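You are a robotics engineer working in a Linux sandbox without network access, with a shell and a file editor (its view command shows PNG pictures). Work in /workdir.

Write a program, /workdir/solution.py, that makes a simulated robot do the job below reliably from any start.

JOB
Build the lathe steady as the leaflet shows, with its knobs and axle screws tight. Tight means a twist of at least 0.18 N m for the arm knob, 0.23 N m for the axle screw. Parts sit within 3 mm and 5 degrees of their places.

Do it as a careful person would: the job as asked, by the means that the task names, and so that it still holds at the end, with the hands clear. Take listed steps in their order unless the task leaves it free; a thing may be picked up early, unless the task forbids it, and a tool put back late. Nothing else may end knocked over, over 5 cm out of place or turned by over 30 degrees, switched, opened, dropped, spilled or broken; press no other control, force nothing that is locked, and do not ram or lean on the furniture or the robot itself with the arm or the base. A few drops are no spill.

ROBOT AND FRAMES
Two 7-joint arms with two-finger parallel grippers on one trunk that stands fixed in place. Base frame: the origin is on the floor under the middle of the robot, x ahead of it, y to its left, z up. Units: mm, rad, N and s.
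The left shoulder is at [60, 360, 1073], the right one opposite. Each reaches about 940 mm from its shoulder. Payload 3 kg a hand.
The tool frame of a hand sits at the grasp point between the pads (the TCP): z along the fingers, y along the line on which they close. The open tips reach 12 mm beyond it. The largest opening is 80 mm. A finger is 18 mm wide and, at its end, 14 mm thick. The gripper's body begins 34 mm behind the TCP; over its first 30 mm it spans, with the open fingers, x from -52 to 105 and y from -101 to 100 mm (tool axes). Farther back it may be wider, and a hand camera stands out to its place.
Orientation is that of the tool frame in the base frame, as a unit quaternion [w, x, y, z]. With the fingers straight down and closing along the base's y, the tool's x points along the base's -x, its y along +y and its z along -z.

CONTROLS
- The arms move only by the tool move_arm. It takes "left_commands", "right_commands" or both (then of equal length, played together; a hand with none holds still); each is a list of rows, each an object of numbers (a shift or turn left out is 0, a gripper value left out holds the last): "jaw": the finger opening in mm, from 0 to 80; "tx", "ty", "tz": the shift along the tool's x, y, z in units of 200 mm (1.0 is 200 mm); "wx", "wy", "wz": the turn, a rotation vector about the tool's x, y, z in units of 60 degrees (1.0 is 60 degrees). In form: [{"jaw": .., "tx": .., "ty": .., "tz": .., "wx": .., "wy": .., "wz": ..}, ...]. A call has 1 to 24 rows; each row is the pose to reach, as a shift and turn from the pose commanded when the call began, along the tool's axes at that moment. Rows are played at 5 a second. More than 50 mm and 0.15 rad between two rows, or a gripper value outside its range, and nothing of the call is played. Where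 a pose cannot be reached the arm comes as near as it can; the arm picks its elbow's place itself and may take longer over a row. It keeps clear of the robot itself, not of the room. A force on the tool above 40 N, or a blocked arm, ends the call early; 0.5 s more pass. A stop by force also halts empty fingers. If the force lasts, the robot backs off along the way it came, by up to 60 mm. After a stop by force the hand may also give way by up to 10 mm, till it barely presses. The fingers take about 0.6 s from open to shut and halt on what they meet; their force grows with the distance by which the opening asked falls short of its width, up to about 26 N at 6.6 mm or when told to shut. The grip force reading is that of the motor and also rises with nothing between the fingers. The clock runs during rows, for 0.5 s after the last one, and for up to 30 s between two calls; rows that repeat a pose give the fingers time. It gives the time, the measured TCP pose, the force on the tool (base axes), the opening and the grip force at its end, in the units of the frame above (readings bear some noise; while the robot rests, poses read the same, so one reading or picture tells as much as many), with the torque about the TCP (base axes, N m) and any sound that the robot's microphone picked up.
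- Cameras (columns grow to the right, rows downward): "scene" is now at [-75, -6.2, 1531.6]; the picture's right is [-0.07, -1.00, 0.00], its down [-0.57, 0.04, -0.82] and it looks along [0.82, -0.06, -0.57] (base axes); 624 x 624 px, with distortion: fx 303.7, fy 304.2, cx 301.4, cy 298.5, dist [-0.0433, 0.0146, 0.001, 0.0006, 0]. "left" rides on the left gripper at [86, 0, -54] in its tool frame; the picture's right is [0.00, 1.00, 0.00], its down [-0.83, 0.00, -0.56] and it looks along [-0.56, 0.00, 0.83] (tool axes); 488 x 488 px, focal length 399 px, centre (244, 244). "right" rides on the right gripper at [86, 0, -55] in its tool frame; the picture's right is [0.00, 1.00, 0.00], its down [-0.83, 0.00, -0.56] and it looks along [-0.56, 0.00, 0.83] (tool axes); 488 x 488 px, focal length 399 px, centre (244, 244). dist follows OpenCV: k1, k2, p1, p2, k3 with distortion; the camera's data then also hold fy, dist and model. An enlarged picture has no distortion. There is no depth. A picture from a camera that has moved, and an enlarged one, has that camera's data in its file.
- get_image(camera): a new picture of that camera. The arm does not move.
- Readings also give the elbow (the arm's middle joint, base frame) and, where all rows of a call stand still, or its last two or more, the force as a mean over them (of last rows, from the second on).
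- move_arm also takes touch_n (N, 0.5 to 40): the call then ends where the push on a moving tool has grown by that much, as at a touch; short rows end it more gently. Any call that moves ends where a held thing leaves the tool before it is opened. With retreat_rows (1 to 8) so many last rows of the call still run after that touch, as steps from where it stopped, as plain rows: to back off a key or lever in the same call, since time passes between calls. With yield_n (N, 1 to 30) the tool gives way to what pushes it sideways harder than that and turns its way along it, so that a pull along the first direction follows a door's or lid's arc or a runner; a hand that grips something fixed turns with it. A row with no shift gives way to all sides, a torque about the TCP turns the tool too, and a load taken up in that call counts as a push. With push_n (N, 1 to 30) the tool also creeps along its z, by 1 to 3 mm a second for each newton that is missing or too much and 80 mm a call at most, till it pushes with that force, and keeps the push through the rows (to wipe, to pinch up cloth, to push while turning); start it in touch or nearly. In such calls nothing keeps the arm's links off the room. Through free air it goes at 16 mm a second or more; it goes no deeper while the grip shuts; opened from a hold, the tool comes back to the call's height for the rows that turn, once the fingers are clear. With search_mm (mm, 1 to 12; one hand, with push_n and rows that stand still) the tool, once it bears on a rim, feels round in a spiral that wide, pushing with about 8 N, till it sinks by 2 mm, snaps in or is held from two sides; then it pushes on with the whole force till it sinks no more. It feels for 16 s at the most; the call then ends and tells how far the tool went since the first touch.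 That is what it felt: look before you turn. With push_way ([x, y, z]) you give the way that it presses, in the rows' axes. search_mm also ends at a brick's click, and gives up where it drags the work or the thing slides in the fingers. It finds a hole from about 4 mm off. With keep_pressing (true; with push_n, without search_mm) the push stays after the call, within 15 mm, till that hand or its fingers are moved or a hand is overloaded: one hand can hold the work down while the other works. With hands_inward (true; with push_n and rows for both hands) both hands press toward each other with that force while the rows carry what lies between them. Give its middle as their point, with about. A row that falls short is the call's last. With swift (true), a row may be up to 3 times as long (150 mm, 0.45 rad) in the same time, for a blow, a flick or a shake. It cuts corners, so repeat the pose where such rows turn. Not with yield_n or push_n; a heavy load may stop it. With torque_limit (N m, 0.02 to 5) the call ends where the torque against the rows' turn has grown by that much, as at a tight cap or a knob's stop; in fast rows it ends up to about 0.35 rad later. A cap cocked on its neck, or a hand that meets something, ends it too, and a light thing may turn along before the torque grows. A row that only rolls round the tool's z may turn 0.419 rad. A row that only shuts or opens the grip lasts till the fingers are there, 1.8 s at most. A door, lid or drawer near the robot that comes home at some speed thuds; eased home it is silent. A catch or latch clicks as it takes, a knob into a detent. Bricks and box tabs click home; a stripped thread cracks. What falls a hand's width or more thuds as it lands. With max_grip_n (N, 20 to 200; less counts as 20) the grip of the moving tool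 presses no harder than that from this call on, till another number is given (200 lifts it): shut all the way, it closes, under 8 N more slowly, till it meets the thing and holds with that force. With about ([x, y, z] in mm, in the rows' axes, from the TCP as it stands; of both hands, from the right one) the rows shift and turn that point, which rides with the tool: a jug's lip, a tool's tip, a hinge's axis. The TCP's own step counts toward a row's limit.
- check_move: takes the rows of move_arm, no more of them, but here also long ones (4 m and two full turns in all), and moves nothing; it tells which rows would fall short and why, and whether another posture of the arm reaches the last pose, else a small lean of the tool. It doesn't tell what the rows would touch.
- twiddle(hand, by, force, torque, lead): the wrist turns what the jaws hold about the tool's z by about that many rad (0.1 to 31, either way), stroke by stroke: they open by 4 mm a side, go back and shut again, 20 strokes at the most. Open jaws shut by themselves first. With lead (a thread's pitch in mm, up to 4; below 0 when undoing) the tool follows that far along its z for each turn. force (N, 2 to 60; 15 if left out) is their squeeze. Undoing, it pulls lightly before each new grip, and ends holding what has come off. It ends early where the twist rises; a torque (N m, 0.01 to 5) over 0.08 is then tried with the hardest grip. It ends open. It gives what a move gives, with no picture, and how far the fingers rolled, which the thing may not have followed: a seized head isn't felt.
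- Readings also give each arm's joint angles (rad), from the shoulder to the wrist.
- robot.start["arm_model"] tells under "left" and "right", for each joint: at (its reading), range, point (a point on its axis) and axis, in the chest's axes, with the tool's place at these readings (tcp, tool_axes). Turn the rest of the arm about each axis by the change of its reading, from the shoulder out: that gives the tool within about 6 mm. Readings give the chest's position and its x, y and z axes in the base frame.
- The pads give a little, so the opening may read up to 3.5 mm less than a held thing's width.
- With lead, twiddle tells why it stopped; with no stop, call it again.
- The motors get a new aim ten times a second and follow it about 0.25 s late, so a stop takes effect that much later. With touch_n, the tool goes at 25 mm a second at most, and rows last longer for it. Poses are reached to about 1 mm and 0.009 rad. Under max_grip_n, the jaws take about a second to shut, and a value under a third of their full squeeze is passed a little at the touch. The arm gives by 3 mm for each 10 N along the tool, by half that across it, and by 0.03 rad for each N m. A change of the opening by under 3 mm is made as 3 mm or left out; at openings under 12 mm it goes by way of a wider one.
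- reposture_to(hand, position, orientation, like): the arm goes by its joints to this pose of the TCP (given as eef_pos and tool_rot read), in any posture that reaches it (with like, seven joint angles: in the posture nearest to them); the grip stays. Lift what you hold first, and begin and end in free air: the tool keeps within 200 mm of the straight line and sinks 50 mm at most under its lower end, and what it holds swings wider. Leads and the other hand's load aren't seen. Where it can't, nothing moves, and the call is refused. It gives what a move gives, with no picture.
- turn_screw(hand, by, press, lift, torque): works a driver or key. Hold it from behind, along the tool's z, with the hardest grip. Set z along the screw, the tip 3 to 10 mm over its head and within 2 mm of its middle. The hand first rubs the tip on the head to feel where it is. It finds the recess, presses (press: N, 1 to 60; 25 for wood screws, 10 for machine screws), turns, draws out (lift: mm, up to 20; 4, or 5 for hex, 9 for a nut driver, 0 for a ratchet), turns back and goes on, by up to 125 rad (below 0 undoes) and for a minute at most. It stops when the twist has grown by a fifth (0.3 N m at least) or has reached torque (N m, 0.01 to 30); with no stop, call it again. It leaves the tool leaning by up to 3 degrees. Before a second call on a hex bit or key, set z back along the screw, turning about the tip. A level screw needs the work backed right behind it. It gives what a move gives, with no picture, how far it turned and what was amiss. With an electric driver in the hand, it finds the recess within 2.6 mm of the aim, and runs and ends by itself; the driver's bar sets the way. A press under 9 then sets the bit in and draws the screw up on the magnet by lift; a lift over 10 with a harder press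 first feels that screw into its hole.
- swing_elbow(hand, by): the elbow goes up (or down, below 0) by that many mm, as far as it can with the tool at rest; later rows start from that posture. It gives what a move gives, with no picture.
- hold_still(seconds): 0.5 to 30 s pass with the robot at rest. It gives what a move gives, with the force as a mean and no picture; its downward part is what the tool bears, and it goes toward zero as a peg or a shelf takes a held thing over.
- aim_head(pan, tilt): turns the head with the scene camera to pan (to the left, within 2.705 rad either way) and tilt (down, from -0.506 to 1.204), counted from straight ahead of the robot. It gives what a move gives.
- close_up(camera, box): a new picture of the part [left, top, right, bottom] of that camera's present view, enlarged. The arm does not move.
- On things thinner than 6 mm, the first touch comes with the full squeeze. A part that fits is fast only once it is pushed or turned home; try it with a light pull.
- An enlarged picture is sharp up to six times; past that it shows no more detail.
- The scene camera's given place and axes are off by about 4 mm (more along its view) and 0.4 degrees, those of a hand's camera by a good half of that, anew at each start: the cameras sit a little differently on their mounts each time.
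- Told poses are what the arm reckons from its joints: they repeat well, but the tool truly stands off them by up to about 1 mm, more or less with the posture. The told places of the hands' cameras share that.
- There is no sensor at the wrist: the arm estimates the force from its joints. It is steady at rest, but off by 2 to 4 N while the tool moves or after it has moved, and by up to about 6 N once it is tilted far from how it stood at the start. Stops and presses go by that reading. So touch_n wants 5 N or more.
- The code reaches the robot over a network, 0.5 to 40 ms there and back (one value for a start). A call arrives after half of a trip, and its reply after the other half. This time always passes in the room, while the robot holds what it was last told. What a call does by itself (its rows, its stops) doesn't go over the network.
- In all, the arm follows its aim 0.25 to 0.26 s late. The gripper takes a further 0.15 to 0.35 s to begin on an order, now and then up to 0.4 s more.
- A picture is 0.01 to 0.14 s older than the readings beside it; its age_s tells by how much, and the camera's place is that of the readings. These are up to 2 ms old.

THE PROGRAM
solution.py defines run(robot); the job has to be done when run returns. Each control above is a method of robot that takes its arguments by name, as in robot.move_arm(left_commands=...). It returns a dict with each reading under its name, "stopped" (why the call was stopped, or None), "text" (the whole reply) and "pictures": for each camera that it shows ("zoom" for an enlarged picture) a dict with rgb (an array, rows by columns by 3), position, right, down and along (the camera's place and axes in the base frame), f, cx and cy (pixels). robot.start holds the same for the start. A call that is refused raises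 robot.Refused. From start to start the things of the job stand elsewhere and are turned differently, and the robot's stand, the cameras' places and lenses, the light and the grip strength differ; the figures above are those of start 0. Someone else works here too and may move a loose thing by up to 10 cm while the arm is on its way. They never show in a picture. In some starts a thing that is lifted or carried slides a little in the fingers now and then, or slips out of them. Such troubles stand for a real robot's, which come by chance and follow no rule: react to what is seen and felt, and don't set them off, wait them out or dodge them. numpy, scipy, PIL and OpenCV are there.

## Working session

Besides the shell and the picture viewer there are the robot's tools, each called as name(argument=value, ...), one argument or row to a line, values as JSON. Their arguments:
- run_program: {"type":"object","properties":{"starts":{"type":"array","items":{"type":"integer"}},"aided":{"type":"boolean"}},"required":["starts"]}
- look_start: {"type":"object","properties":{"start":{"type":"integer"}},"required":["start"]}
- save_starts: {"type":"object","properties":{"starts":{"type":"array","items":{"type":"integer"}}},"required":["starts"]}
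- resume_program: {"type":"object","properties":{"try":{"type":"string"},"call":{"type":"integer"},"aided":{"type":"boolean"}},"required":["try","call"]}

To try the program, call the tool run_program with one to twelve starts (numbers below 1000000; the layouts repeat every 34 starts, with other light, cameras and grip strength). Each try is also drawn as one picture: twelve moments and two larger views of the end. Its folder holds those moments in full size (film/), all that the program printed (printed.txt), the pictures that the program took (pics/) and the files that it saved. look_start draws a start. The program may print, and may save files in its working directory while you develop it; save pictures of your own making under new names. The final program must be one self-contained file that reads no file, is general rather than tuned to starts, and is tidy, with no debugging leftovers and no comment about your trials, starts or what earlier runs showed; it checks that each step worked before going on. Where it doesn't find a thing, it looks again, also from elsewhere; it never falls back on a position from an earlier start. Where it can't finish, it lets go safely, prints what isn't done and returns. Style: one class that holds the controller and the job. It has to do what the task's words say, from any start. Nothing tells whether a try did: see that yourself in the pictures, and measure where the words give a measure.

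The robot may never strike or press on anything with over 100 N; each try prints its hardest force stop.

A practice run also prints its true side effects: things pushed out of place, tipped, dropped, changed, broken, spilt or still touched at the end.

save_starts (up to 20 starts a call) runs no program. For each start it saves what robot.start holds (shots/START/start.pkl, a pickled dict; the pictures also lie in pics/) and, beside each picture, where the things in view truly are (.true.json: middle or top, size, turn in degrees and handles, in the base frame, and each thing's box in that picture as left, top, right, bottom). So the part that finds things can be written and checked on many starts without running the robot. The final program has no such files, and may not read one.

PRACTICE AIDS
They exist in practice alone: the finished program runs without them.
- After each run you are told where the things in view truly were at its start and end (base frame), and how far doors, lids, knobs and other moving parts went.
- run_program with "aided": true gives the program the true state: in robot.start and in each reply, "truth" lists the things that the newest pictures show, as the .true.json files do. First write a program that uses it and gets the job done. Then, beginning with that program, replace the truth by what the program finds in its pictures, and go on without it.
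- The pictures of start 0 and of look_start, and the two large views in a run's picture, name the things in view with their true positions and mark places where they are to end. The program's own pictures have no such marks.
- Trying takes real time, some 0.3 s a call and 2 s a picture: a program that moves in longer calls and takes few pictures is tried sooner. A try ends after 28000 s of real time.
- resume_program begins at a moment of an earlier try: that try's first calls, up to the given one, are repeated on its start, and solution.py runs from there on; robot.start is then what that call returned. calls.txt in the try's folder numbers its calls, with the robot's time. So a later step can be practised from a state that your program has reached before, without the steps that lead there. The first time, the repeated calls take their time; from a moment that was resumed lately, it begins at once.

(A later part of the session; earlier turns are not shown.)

```bash
cd /workdir; cat src/e_find.py
```

```text
# ---------------------------------------------------------------- finding things

def plan_view(shot, image, middle, span, step):
    """A square of the level through middle, seen from straight above (rows along x), and its points."""
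    ticks = np.arange(-span, span + 1, step)
    points = middle + np.stack([*np.meshgrid(ticks, ticks, indexing="ij"), np.zeros((len(ticks),) * 2)], -1)
    return sample(image, project(shot, points)), points


def find_ring(shot, layers, level):
    """The fit of the ring, which is sought as a bright band between a dark bore and a dark surround."""
    grey = cv2.GaussianBlur(shot.image.mean(-1), (0, 0), 1.5 * scale_at(shot, unproject(shot, shot.centre, level)))
    grey = np.minimum(grey, np.percentile(grey, 70))
    view, points = plan_view(shot, grey, unproject(shot, shot.centre, level + RING_TOP), 330, 3)
    radius = np.hypot(*np.meshgrid(*[np.arange(-141, 142, 3)] * 2))
    bands = [(radius > low) & (radius < high) for low, high in ((69, 122), (45, 62), (130, 142))]
    pattern = sum(weight * band / band.sum() for weight, band in zip((2, -1, -1), bands))
    centre = points.reshape(-1, 3)[cv2.filter2D(view, -1, pattern).argmax()] - UP * RING_TOP
    ring = fit([shot], [layer(MODELS["ring"].solids[0])], pose(centre), [8, 8, 5, 0, 0, 0], 10).pose
    bright = np.array([[x, y, RING_TOP] for x in (-132, -144) for y in np.linspace(-62, 62, 6)])
    dim = np.vstack([bright * [0, 1, 1] - [160, 0, 0], [[-130, 80, RING_TOP], [-130, -80, RING_TOP]],
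                     *[solid.cloud[4:] * 0.7 + solid.frame[:3, 3] * 0.3 for solid in MODELS["ring"].layers[1].solids]])
    frames = [ring @ level_pose((0, 0, 0), yaw) for yaw in deg(np.arange(0, 360, 2))]
    merit = [np.subtract(*[sample(grey, project(shot, apply(frame, spots))[None]).mean() for spots in (bright, dim)])
             for frame in frames]
    return best_of(fit([shot], layers, frames[(np.argmax(merit) + third) % 180], [3, 3, 4, 0, 0, 0.05], 5)
                   for third in (0, 60, 120))


COUNTS = {"arm": 3, "foot": 1, "wheel": 3, "axle": 3, "screw": 3, "knob": 3, "washer": 3}
SLACK, SURE = 0.6, 0.5
BARS, DISCS = ("arm", "foot"), ("washer", "wheel")
REST_TILTS = {"arm": [0], "foot": [0], "washer": [0, 90], "wheel": [0, 90], "knob": [0, 53, 90, 180],
              "axle": [0, 99], "screw": [80]}


def greenness(logs):
    return logs[..., 1] - (logs[..., 0] + logs[..., 2]) / 2


def tones(shot, ground, level):
    """Log colours, freed of exposure and cast so that the mat, which lies at `level`, reads zero."""
    logs = np.log(cv2.GaussianBlur(shot.image, (0, 0), 1) + 4)
    grid = np.stack(np.meshgrid(*[np.linspace(4, side - 5, 30) for side in shot.size]), -1)
    points, colours = unproject(shot, grid, level), sample(logs, grid)
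    heights = height_at(ground, points)
    usable = in_view(shot, points) & (np.abs(heights - level) < 35) & (greenness(colours) < 0.15)
    offsets = colours - np.where(np.abs(heights - level)[..., None] < 1, 0, [0.74, 0.65, 0.63])
    return logs - np.median(offsets[usable if usable.any() else ...].reshape(-1, 3), 0).astype(np.float32)


def likeness(kind, logs):
    """How well colours (see tones) suit a kind of part, from 0 to 1."""
    light, warmth, green = logs.mean(-1), logs[..., 0] - logs[..., 2], greenness(logs)
    if kind in ("knob", "screw"):
        dark = ramp(-light - 5 * green, 0.1, 0.7) if kind == "knob" else ramp(-light, 0.3, 2.0)
        return dark * (1 - ramp(warmth, 0.25, 0.5)) * (1 - ramp(green, 0.1, 0.2))
    if kind == "washer":
        return ramp(light - 2.5 * warmth, 0.25, 0.75) * (1 - ramp(green, 0.1, 0.2))
    if kind in BARS:
        return ramp(warmth, 0.2, 0.32) * (0.5 + 0.5 * ramp((green - 0.03 * warmth) * (1 if kind == "foot" else -1), -0.02, 0.02))
    return ramp(warmth, 0.3, 0.55) * (0.2 + 0.8 * ramp((green - 0.13 * warmth) * (1 if kind == "axle" else -1), -0.03, 0.03))


def colour_share(kind, shots, frame):
    """How much of a part's place has the part's colour, in the picture where that is most."""
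    solids = MODELS[kind].layers[-1].solids
    points = apply(frame, np.vstack([0.8 * skin(solid)[::3] + 0.2 * solid.frame[:3, 3] for solid in solids]))
    shares = [likeness(kind, sample(shot.tones, project(shot, points)[None])[0][in_sight(shot, points)]) for shot in shots]
    return float(max(share.sum() / max(len(share), 0.3 * len(points)) for share in shares))


def bush_evidence(shots, frame):
    """How much more brass than other colour there is where a knob in this pose would show its bush."""
    bush, head = MODELS["knob"].solids[:2]
    points, total = 0.85 * skin(bush) + 0.15 * bush.frame[:3, 3], 0.0
    for shot in shots:
        rays = apply(inverse(frame), shot.frame[:3, 3]) - points
        crossings = points + rays * (2 * bush.half[2] - points[:, 2:]) / rays[:, 2:]
        bare = apply(frame, points[(rays[:, 2] < 0) | (np.hypot(*crossings[:, :2].T) > head.half[0] + 3)])
        bare = bare[in_sight(shot, bare)]
        if len(bare):
            colours = sample(shot.tones, project(shot, bare)[None])[0]
            total += (ramp(colours[:, 0] - colours[:, 2], 0.3, 0.55) - 0.3).sum()
    return total


def flipped(frame, height):
    """A pose turned upside down about a point on its z axis."""
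    return frame @ pose(UP * 2 * height, turn([np.pi, 0, 0]))


def centred(kind, centre, rotation):
    return pose(centre - rotation @ MODELS[kind].middle, rotation)


def centre_of(thing):
    return apply(thing.pose, MODELS[thing.kind].middle)


def tilt_of(frame):
    return angle_between(frame[:3, 2], UP)


def terrain(heights):
    """A height map with a narrowed and a widened copy, which allow for errors beside steps."""
    return Bag(exact=heights, narrow=-widen(-heights, 2), wide=widen(heights, 2))


def lowered(kind, frame, ground):
    """The frame moved up or down till the part touches the ground."""
    return shifted(frame, -UP * headroom(ground.narrow, frame, MODELS[kind].skin))


def overhang(kind, frame, ground):
    """How far a part's middle lies outside the points that bear it."""
    points = apply(frame, MODELS[kind].skin)
    borne = points[points[:, 2] - height_at(ground.wide, points) < 2, :2]
    if len(borne) < 2:
        return np.inf
    middle = apply(frame, MODELS[kind].middle)[:2]
    return max(0.0, -cv2.pointPolygonTest(cv2.convexHull((borne - middle).astype(np.float32)), (0, 0), True))


def attitudes(kind, tilts, step):
    """Rotations of a part with these tilts, about every so many degrees around."""
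    found = []
    for tilt in tilts:
        span = 360 if tilt % 180 or kind in BARS else 60 if kind == "knob" else 1
        spin = turn(UP * deg(30 if kind == "knob" else 0))
        found += [turn(UP * yaw) @ turn([0, deg(tilt), 0]) @ spin for yaw in deg(np.arange(0, span, step))]
    return found


def levelled(kind, frame):
    """The frame turned to the nearest tilt that the part can have on level ground."""
    if kind in DISCS and frame[2, 2] < 0:
        frame = flipped(frame, MODELS[kind].middle[2])
    tilt = deg(min(REST_TILTS[kind], key=lambda rest: abs(deg(rest) - tilt_of(frame))))
    axis = heading(bearing(frame[:3, 2])) * np.sin(tilt) + UP * np.cos(tilt)
    return turned(frame, swing(frame[:3, 2], axis), apply(frame, MODELS[kind].middle))


def grounded(kind, frame, shots, ground):
    """The frame moved along the line of sight till the part touches the ground."""
    ray = np.mean([shot.frame[:3, 3] for shot in shots], 0) - apply(frame, MODELS[kind].middle)
    frames = np.array([shifted(frame, ray / ray[2] * rise) for rise in np.arange(-14, 14.1, 1.0)])
    return lowered(kind, frames[np.abs(headroom(ground.narrow, frames, MODELS[kind].skin)).argmin()], ground)


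def examine(kind, shots, frame, ground, reach):
    """Fits a loose part near a pose, as lying flat and as leaning, and gives the likelier with its merit."""
    shape, tip = MODELS[kind], 0.08 if kind in BARS else 0.3
    first = fit(shots, shape.layers, frame, [reach, reach, 2, tip, tip, 0.3], reach, shape.middle, SLACK)
    if kind == "knob":  # its outline hardly tells on which side the bush is
        first.pose = max(first.pose, flipped(first.pose, shape.solids[1].frame[2, 3]), key=lambda side: bush_evidence(shots, side))
    things = [Bag(kind=kind, pose=first.pose, flat=False, merit=0.0)]
    for flat, start in ((True, levelled(kind, first.pose)), (False, first.pose)) if first.match > 0.3 else ():
        doubt = [2, 2, 0.05, 0, 0, 0.1] if flat else [2, 2, 0.3, tip / 2, tip / 2, 0.1]
        found = fit(shots, shape.layers, grounded(kind, start, shots, ground), doubt, 2.5, shape.middle, SLACK)
        merit = found.match * min(1.0, found.seen / 25) * ramp(colour_share(kind, shots, found.pose), 0.05, 0.5)
        merit -= 0.06 * (not flat) + 0.05 * min(4.0, overhang(kind, found.pose, ground))
        things.append(Bag(kind=kind, pose=found.pose, flat=flat, merit=float(merit)))
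    return max(things, key=lambda thing: thing.merit)


def identify(kind, shots, centre, rotations, ground):
    """The best fit of a part around a place. If no given rotation serves well, other attitudes are tried."""
    def best(frames, *rivals):
        fits = [examine(kind, shots, lowered(kind, frame, ground), ground, 10 if kind in BARS else 6) for frame in frames]
        return max([*rivals, *fits], key=lambda thing: thing.merit)

    thing = best([centred(kind, centre, rotation) for rotation in rotations])
    if kind in (*BARS, "screw") and 0.2 < thing.merit < 0.9:
        length = thing.pose[:3, 2] * 8 if kind == "screw" else thing.pose[:3, 0] * 14
        thing = best([shifted(thing.pose, length * steps) for steps in (-2, -1, 1, 2)], thing)
    if thing.flat and thing.merit > (0.85 if kind in BARS else 0.68) or colour_share(kind, shots, thing.pose) < 0.15:
        return thing
    if kind in BARS:
        return best([turned(thing.pose, thing.pose[:3, axis] * tip, centre_of(thing))
                     for axis, tip in ((0, 0.3), (0, -0.3), (1, 0.1), (1, -0.1))], thing)
    tilts = {"screw": (55, 85, 115), "axle": (45, 80, 115), "knob": (25, 55, 90)}.get(kind, (25, 55))
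    return best([centred(kind, centre, rotation) for rotation in attitudes(kind, tilts, 45)], thing)


def stencil(kind, rotation, step):
    """A filter that answers to a part's outline as seen from above."""
    half = int((70 if kind in BARS else 32) / step)
    frame, body = centred(kind, np.zeros(3), rotation), np.zeros((2 * half + 1,) * 2, np.uint8)
    for solid in MODELS[kind].solids:
        paint(body, apply(frame, solid.cloud)[:, 1::-1] / step + half)
    around = cv2.dilate(body, np.ones((7, 7), np.uint8)).astype(np.float32) - body
    if kind in DISCS and rotation[2, 2] > 0.9:
        cv2.circle(body, (half, half), int((3 if kind == "washer" else 10) / step), 0, -1)
    return (body / body.sum() - around / around.sum()).astype(np.float32)


def mosaic(shots, level):
    """The tones of pictures that were taken from one place, as seen from above on a level."""
    middle = np.mean([unproject(shot, (shot.size - 1) / 2, level) for shot in shots], 0)
    view = None
    for shot in shots:
        colours, points = plan_view(shot, shot.tones, middle, 250, 2)
        seen = in_view(shot, points, -4)
        view = view or Bag(tones=colours, points=points, seen=seen, step=2, eye=shot.frame[:3, 3])
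        view.tones[seen], view.seen = colours[seen], view.seen | seen
    return view


def footprint(solids, view, margin):
    """The mask of solids in a view from above."""
    mask, level = np.zeros(view.seen.shape, np.uint8), view.points[0, 0, 2]
    for solid in solids:
        points = view.eye + (solid.cloud - view.eye) * (level - view.eye[2]) / (solid.cloud[:, 2:] - view.eye[2])
        paint(mask, (points - view.points[0, 0])[:, 1::-1] / view.step)
    return widen(mask, int(np.ceil(margin / view.step))) > 0


def sightings(kind, view, ground, known, count):
    """Places that look like a part: (strength, centre, likely rotations). `known` solids are left out."""
    rotations = attitudes(kind, REST_TILTS[kind], 10 if kind in BARS else 15)
    rise = height_at(ground.wide, view.points) - view.points[..., 2]
    vacant = view.seen & ~footprint(known, view, 2) & (rise > -25)
    evidence = (likeness(kind, view.tones) * vacant).astype(np.float32)
    answers = np.array([cv2.filter2D(evidence, -1, stencil(kind, rotation, view.step)) for rotation in rotations])
    best = answers.max(0) * (vacant & (rise < 60))
    for _ in range(count):
        peak = np.unravel_index(best.argmax(), best.shape)
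        order = np.argsort(-answers[(slice(None), *peak)])
        chosen = [*order[:2], *[index for index in order if rotations[index][2, 2] > 0.9][:1]]
        centre = view.points[peak]
        lift = height_at(ground.narrow, centre) + (6 if kind == "screw" else MODELS[kind].middle[2]) - centre[2]
        yield best[peak], centre + (view.eye - centre) * lift / (view.eye - centre)[2], [rotations[i] for i in set(chosen)]
        best[np.linalg.norm(view.points - centre, axis=-1) < (40 if kind in BARS else 14)] = 0


def facing(shots, point):
    """The shots that show some of the surroundings of a point."""
    return [shot for shot in shots if (np.abs(project(shot, point) - shot.size / 2) < shot.size / 2 + 25).all()]


def overlap(first, second):
    """Whether two fits claim the same room."""
    near = np.linalg.norm(centre_of(first) - centre_of(second))
    return near < (25 if first.kind in BARS else 7 if "screw" in (first.kind, second.kind) else 15)


def find_parts(kind, wanted, shots, views, ground, known):
    """The best `wanted` loose parts of a kind."""
    found, tried = [], []
    places = [place for view in views for place in sightings(kind, view, ground, known, wanted + 6)]
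    for strength, centre, rotations in sorted(places, key=lambda place: -place[0]):
        if strength < 0.08 or len(tried) > wanted + 12 or sum(thing.merit > SURE for thing in found) >= wanted:
            break
        spots = tried + [centre_of(thing) for thing in found if thing.merit > SURE]
        if all(np.hypot(*(centre - spot)[:2]) > 8 for spot in spots) and facing(shots, centre):
            tried.append(centre)
            thing = identify(kind, facing(shots, centre), centre, rotations, ground)
            if thing.merit > max([0.3] + [other.merit for other in found if overlap(thing, other)]):
                found = [other for other in found if not overlap(thing, other)] + [thing]
    return sorted(found, key=lambda thing: -thing.merit)[:wanted]


def fit_key(shots, board, frame):
    """The fit of the key, which can lean in its block, from about this pose."""
    screen = build_up(np.zeros(MAP_SIZE, np.float32), [placed(board, MODELS["board"].solids[-1])])
    shots = [Bag(**{**vars(shot), "screen": screen}) for shot in shots]
    for reach in (6, 2):
        found = fit(shots, MODELS["key"].layers, frame, [0.4, 0.4, 0.5, 0.04, 0.04, 0.2], reach, UP * 22, SLACK * (len(shots) > 1))
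        frame = found.pose
    return found


def cloth_solids(view):
    """Blocks that stand for a green cloth in a view from above."""
    green = cv2.erode((view.seen & (greenness(view.tones) > 0.2) & (likeness("axle", view.tones) < 0.1)).astype(np.uint8),
                      np.ones((5, 5), np.uint8))
    return [block(14, 14, 0, point[2] + 15, point[:2]) for point in view.points[::4, ::4][green[::4, ::4] > 0]]


def bench_heights(board):
    """Height map of the bench with the board, the leaflet that leans behind it and the planks beside that."""
    leaflet = [block(200, 700, 0, 30 + 2.4 * depth, (300 + depth, -30)) for depth in range(0, 130, 5)]
    planks = [block(200, 220, 0, 10, (256, y)) for y in (-561, 561)]
    solids = [block(900, 1350, -50, -BOARD_TOP, (255, 0)), block(310, 800, -BOARD_TOP, 0), *MODELS["board"].solids[1:]]
    return build_up(np.zeros(MAP_SIZE, np.float32), [placed(board, solid) for solid in solids + leaflet + planks])


def solids_of(things):
    return [placed(thing.pose, solid) for thing in things for solid in MODELS[thing.kind].solids]
```

```bash
cd /workdir; for s in 34 40; do echo == $s; grep -n -B9 -A4 '!!' runs/029_start$s/log.txt | cut -c1-330; done; for s in 34 38 40; do echo == $s; grep -E ' \* ' runs/029_start$s/log.txt | grep -v -E "swing_elbow|changed by as much|torque against|twiddle|turn_screw" | cut -c1-250; tail -1 runs/029_start$s/log.txt; done
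```

```text
== 34
509- 828 1555.2    fit sight_ring d [-0.07 -0.34  0.02] r [-0.1] match 0.77/910 of 76 76 50 76 46
510- 828 1555.2    fit seat_in d [-0.7   0.08  0.  ] r [ 0. -0. -0.] match 0.81/137
511- 828 1555.2    fit see_seated d [-0.25 -0.04 -2.75] r [-1.6] match 1.00/48 of 
512- 828 1555.2 >start_screw 2
513- 830 1562.3   fit sight_ring d [-0.31 -0.2   0.03] r [-0.1] match 0.77/1136 of 77 77 76 52 41
514- 830 1562.3   fit seat_in d [-0.02  0.08  0.  ] r [-0.  0.  0.] match 0.66/256
515- 830 1562.3   fit see_seated d [-0.35  0.39  1.75] r [-4.4] match 0.58/64 of 
516- 833 1571.0  lower right off [-0.17 -0.43 -0.59] rot 0.3 F [-1.5, -1.3, 2.2] str 605
517- 834 1572.3  shut 16.2
518: 835 1573.4  !! start_screw RuntimeError('the screw is not in the fingers')
519- 835 1573.4 >regroup
520- 851 1599.0  fit regroup d [ 0.33  0.19 -0.  ] r [0.  0.  0.3] match 0.78/4294
521- 851 1599.0  stock: ring [719.7 -53.8 748.8] tilt0.0>-31 yaw-64.4 key [ 865.1 -339.9  750.6] tilt1.9>-134 yaw89.9 missing {}
522- 851 1599.0      arm
== 40
44-  98  179.1   <insert True 
45- 101  182.4    fit sight_ring d [-1.04  0.26  0.01] r [-0.5] match 0.81/577 of 
46- 101  182.4    fit seat_in d [ 0.03  0.03 -0.  ] r [-0. -0.  0.] match 0.97/292
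47- 101  182.4    fit see_seated d [-0.04 -0.01  0.01] r [0.1] match 0.94/362 of 
48- 101  182.4 >add arm
49- 101  182.4  <plan PLAN idx 1 cost 6.2 | arm [691.1 257.8 748.9] tilt0.0>-45 yaw94.5 m0.99 | pick left [692.3 241.9 765.6] yaw-85 lean0>134 g(0, 180)[-16.    0.   16.7] open44 | put left [759.    6.4 783.6] yaw-124 lean0>-94 g(0, 180)[-16.    0.   16.7] open44 
50- 103  187.0   seen arm [691.  258.  748.9] tilt0.0>98 yaw94.4 m0.99 d [-0.1   0.14 -0.  ]
51- 106  192.1   * move_arm {'touch_n': 10.0} [692.9 241.9 773.2] yaw-85 lean0>-159 F [0.3, 1.9, 1.0] Tz 0.23 w 43.7 stopped in row 6 (left hand): the force on the tool changed by as much as was asked; the commanded pose now li 
52- 106  192.1   lower left off [ 0.68 -0.11  7.59] rot 0.3 F [0.3, 1.9, 1.0] str 564
53: 106  192.1   !! pick RuntimeError('the hand was stopped on its way down to the arm')
54- 106  192.1 >regroup
55- 109  198.1  * reposture_to {'position': [500.0, 420.0, 1040.0], 'orientation': [0.0, 0.0, 1.0, 0.0], 'like': [0.302, 0.211, 0.087, 1.806, -0.021, 1.126, 0.394]} [ 499.6  419.6 1039.9] yaw0 lean0>-26 F [-1.4, 1.4, 0.6] Tz 0.02 w 43.7 None 
56- 133  223.9  fit regroup d [0.21 0.11 0.  ] r [-0.   0.   0.2] match 0.83/3344
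57- 133  223.9  stock: ring [719.4 -52.3 748.9] tilt0.0>78 yaw-63.9 key [ 865.1 -339.   751.5] tilt2.1>-135 yaw90.0 missing {}
== 34
  85  155.2    * move_arm {'push_n': 15, 'search_mm': 3} [677.5  77.1 787.3] yaw25 lean0>-5 F [-1.6, -0.3, -1.3] Tz 0.0 w 27.6 stopped in row 3 (left hand): it sank and bears again, or is held from two sides; the commanded pose is now th ['the left t
 244  431.6   * move_arm {'push_n': 5} [777.9  33.7 811.8] yaw135 lean0>67 F [-5.6, 3.1, 5.2] Tz -0.07 w 27.0 None 
 290  527.5  * move_arm {'torque_limit': 0.18} [779.1  34.3 806.8] yaw5 lean0>137 F [-2.2, -1.6, -0.6] Tz 0.2 w 27.0 stopped in row 3 (left hand): the torque grew by the amount asked; the commanded pose is now the measured one 
 296  543.5  * move_arm {'torque_limit': 0.18} [779.   33.4 806.3] yaw172 lean0>131 F [-0.7, 1.3, 0.5] Tz 0.06 w 27.0 stopped in row 20 (left hand): the torque grew by the amount asked; the commanded pose is now the measured one 
 329  614.4   * move_arm {'push_n': 5} [614.7 -43.2 812.2] yaw122 lean0>61 F [-1.1, 1.6, 1.1] Tz 0.04 w 27.0 None 
 345  646.6  * move_arm {'torque_limit': 0.26} [615.6 -44.9 811. ] yaw154 lean0>-102 F [-1.7, 0.4, 0.9] Tz 0.1 w 27.0 stopped in row 11 (left hand): the torque grew by the amount asked; the commanded pose is now the measured one 
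 371  702.6  * move_arm {'torque_limit': 0.18} [612.6 -45.9 808.9] yaw-92 lean0>-154 F [-1.0, 0.6, 0.5] Tz 0.05 w 27.0 stopped in row 8 (left hand): the torque grew by the amount asked; the commanded pose is now the measured one 
 382  728.4  * move_arm {'torque_limit': 0.18} [615.1 -44.6 806.1] yaw-126 lean0>116 F [-2.0, 1.0, 2.8] Tz 0.03 w 27.0 stopped in row 11 (left hand): the torque grew by the amount asked; the commanded pose is now the measured one 
 433  831.1   * move_arm {'push_n': 5} [ 763.4 -148.1  811. ] yaw-76 lean4>-120 F [-3.7, -3.6, 7.1] Tz 0.14 w 27.2 None 
 483  931.2  * move_arm {'torque_limit': 0.18} [ 764.  -147.8  807.7] yaw122 lean0>61 F [-0.9, 0.1, -0.2] Tz -0.01 w 27.0 stopped in row 4 (right hand): the torque grew by the amount asked; the commanded pose is now the measured one 
 489  945.4  * move_arm {'torque_limit': 0.18} [ 764.6 -147.2  806.9] yaw52 lean0>26 F [-2.6, -1.4, 1.5] Tz -0.02 w 27.0 stopped in row 11 (right hand): the torque grew by the amount asked; the commanded pose is now the measured on 
 669 1263.7  * move_arm {'push_n': 5} [738.3 -93.3 820.4] yaw-78 lean0>95 F [-3.4, -4.1, 4.6] Tz 0.03 w 8.4 None 
 746 1406.5  * move_arm {'push_n': 5} [743.  -17.8 822. ] yaw-71 lean0>9 F [-1.6, 2.4, 3.8] Tz 0.11 w 8.6 None 
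 858 1618.4  * move_arm {'push_n': 5} [678.1 -51.4 820.7] yaw-72 lean0>-152 F [-7.0, 0.3, 7.2] Tz 0.09 w 8.6 None 
 951 1933.1 END undone [] real 2512 cpu 145
== 38
  93  173.4    * move_arm {'push_n': 15, 'search_mm': 3} [642.3 -57.5 786.2] yaw26 lean0>-67 F [1.6, -1.0, 2.4] Tz 0.0 w 27.8 stopped in row 3 (left hand): it sank and bears again, or is held from two sides; the commanded pose is now th ['the left to
 129  244.1    * move_arm {'push_n': 8} [ 634.7 -163.   783.1] yaw-2 lean0>-1 F [1.5, 3.0, 7.8] Tz -0.14 w 27.0 None 
 138  261.8    * move_arm {'push_n': 8} [ 635.3 -163.1  783. ] yaw-2 lean0>-1 F [-3.0, -0.2, 7.4] Tz 0.06 w 27.0 None 
 171  323.3    * move_arm {'push_n': 8} [768.9 -96.8 783. ] yaw56 lean0>54 F [-2.7, 1.7, 8.0] Tz 0.08 w 27.0 None 
 270  498.4   * move_arm {'push_n': 5} [ 617.2 -161.5  810.9] yaw121 lean0>60 F [-3.2, 3.3, 4.4] Tz -0.08 w 27.0 None 
 321  596.9  * move_arm {'torque_limit': 0.18} [ 616.2 -163.1  807.4] yaw-140 lean0>-43 F [0.5, -0.1, 0.0] Tz -0.04 w 27.0 stopped in row 12 (left hand): the torque grew by the amount asked; the commanded pose is now the measured one 
 354  661.4   * move_arm {'push_n': 5} [ 764.4 -265.6  810.4] yaw-88 lean0>-167 F [-7.5, -4.2, 8.4] Tz 0.05 w 27.0 None 
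 399  749.0  * move_arm {'torque_limit': 0.18} [ 764.8 -264.6  807.7] yaw70 lean0>-54 F [1.6, 0.5, -0.9] Tz 0.04 w 27.0 stopped in row 8 (right hand): the torque grew by the amount asked; the commanded pose is now the measured one 
 410  773.9  * move_arm {'torque_limit': 0.18} [ 764.5 -265.1  806. ] yaw90 lean0>90 F [0.2, 1.4, -1.9] Tz -0.19 w 27.0 stopped in row 6 (right hand): the torque grew by the amount asked; the commanded pose is now the measured one 
 444  846.0   * move_arm {'push_n': 5} [780.  -87.2 810.5] yaw-79 lean0>173 F [-5.2, 0.7, 6.5] Tz -0.03 w 27.0 None 
 489  932.8  * move_arm {'torque_limit': 0.18} [779.5 -86.6 807.7] yaw145 lean0>9 F [-0.2, -0.2, -0.3] Tz 0.09 w 27.0 stopped in row 3 (right hand): the torque grew by the amount asked; the commanded pose is now the measured one 
 500  957.4  * move_arm {'torque_limit': 0.18} [779.7 -86.2 806.7] yaw40 lean0>65 F [-1.5, 0.6, -1.3] Tz -0.11 w 27.0 stopped in row 10 (right hand): the torque grew by the amount asked; the commanded pose is now the measured on 
 667 1239.6  * move_arm {'push_n': 5} [ 735.1 -208.9  821.7] yaw-85 lean0>-42 F [-6.1, 1.4, 2.8] Tz -0.01 w 8.4 None 
 746 1378.5  * move_arm {'push_n': 5} [ 743.7 -137.4  820.8] yaw-93 lean0>43 F [-1.4, 0.0, 2.3] Tz -0.02 w 8.1 None 
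 823 1516.6  * move_arm {'push_n': 5} [ 675.8 -167.5  820.7] yaw-87 lean0>53 F [-2.7, 0.1, 6.1] Tz 0.15 w 8.1 None 
 858 1577.9  * move_arm {'torque_limit': 0.26} [ 675.2 -168.2  817.2] yaw112 lean0>101 F [-0.1, 0.6, 0.3] Tz 0.18 w 8.7 stopped in row 4 (right hand): the torque grew by the amount asked; the commanded pose is now the measured one 
 940 1958.1 END undone [] real 2590 cpu 109
== 40
 109  198.1  * reposture_to {'position': [500.0, 420.0, 1040.0], 'orientation': [0.0, 0.0, 1.0, 0.0], 'like': [0.302, 0.211, 0.087, 1.806, -0.021, 1.126, 0.394]} [ 499.6  419.6 1039.9] yaw0 lean0>-26 F [-1.4, 1.4, 0.6] Tz 0.02 w 43.7 None 
 227  397.4    * move_arm {'push_n': 8, 'search_mm': 3} [777.3  34.6 791.4] yaw-49 lean0>-46 F [0.8, 1.0, 0.7] Tz 0.13 w 24.4 stopped in row 3 (left hand): it sank and bears again, or is held from two sides; the commanded pose is now th ['the left to
 294  508.3   * move_arm {'push_n': 5} [779.5  33.8 811.7] yaw133 lean0>111 F [-1.5, 3.1, 3.3] Tz 0.15 w 27.4 None 
 345  610.7  * move_arm {'torque_limit': 0.18} [779.4  33.5 806.7] yaw-27 lean0>121 F [-2.6, -0.5, 3.4] Tz 0.07 w 27.4 stopped in row 4 (left hand): the torque grew by the amount asked; the commanded pose is now the measured one 
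 351  623.1  * move_arm {'torque_limit': 0.18} [779.9  33.1 806.6] yaw40 lean0>155 F [-1.2, 2.8, 1.6] Tz 0.0 w 27.4 stopped in row 2 (left hand): the torque grew by the amount asked; the commanded pose is now the measured one 
 383  684.3   * move_arm {'push_n': 5} [617.1 -44.3 811.5] yaw115 lean1>94 F [-2.2, 0.1, 4.9] Tz 0.09 w 27.4 None 
 430  773.2  * move_arm {'torque_limit': 0.18} [616.9 -44.7 809. ] yaw15 lean0>52 F [-0.1, 0.4, 1.1] Tz 0.12 w 27.4 stopped in row 3 (left hand): the torque grew by the amount asked; the commanded pose is now the measured one 
 441  797.3  * move_arm {'torque_limit': 0.18} [617.  -45.8 807.1] yaw-92 lean0>-46 F [1.6, -1.8, 1.0] Tz 0.09 w 27.4 stopped in row 10 (left hand): the torque grew by the amount asked; the commanded pose is now the measured one 
 474  864.2   * move_arm {'push_n': 5} [ 767.  -146.3  811. ] yaw-74 lean4>-119 F [-3.0, -2.6, 6.6] Tz 0.17 w 27.7 None 
 514  937.5  * move_arm {'torque_limit': 0.18} [ 766.1 -145.7  808.5] yaw142 lean0>161 F [0.8, -0.1, 0.2] Tz 0.05 w 27.4 stopped in row 3 (right hand): the torque grew by the amount asked; the commanded pose is now the measured one 
 530  975.2  * move_arm {'torque_limit': 0.18} [ 766.5 -145.9  806.6] yaw38 lean0>109 F [-2.4, -2.1, 0.8] Tz 0.16 w 27.4 stopped in row 11 (right hand): the torque grew by the amount asked; the commanded pose is now the measured on 
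 709 1285.1  * move_arm {'push_n': 5} [739.1 -88.9 821.4] yaw-77 lean0>6 F [-4.0, -3.5, 3.4] Tz 0.18 w 8.7 None 
 799 1447.4  * move_arm {'push_n': 5} [745.4 -16.9 820.9] yaw-73 lean0>-36 F [-6.9, -5.1, 5.5] Tz 0.26 w 9.0 None 
 877 1596.6  * move_arm {'push_n': 5} [680.2 -48.  821.7] yaw-64 lean0>-50 F [-5.5, -2.6, 3.8] Tz 0.28 w 8.4 None 
 956 1804.4  * move_arm {'push_n': 8, 'push_way': [-0.0074392423374579275, -0.006267982654642142, 0.9999526839140371], 'search_mm': 3} [ 864.  -341.3  894.7] yaw-90 lean2>19 F [-2.5, 2.9, 6.4] Tz 0.21 w 19.9 None ['the right tool went since the first
 969 1823.3 END undone [] real 2252 cpu 131
```

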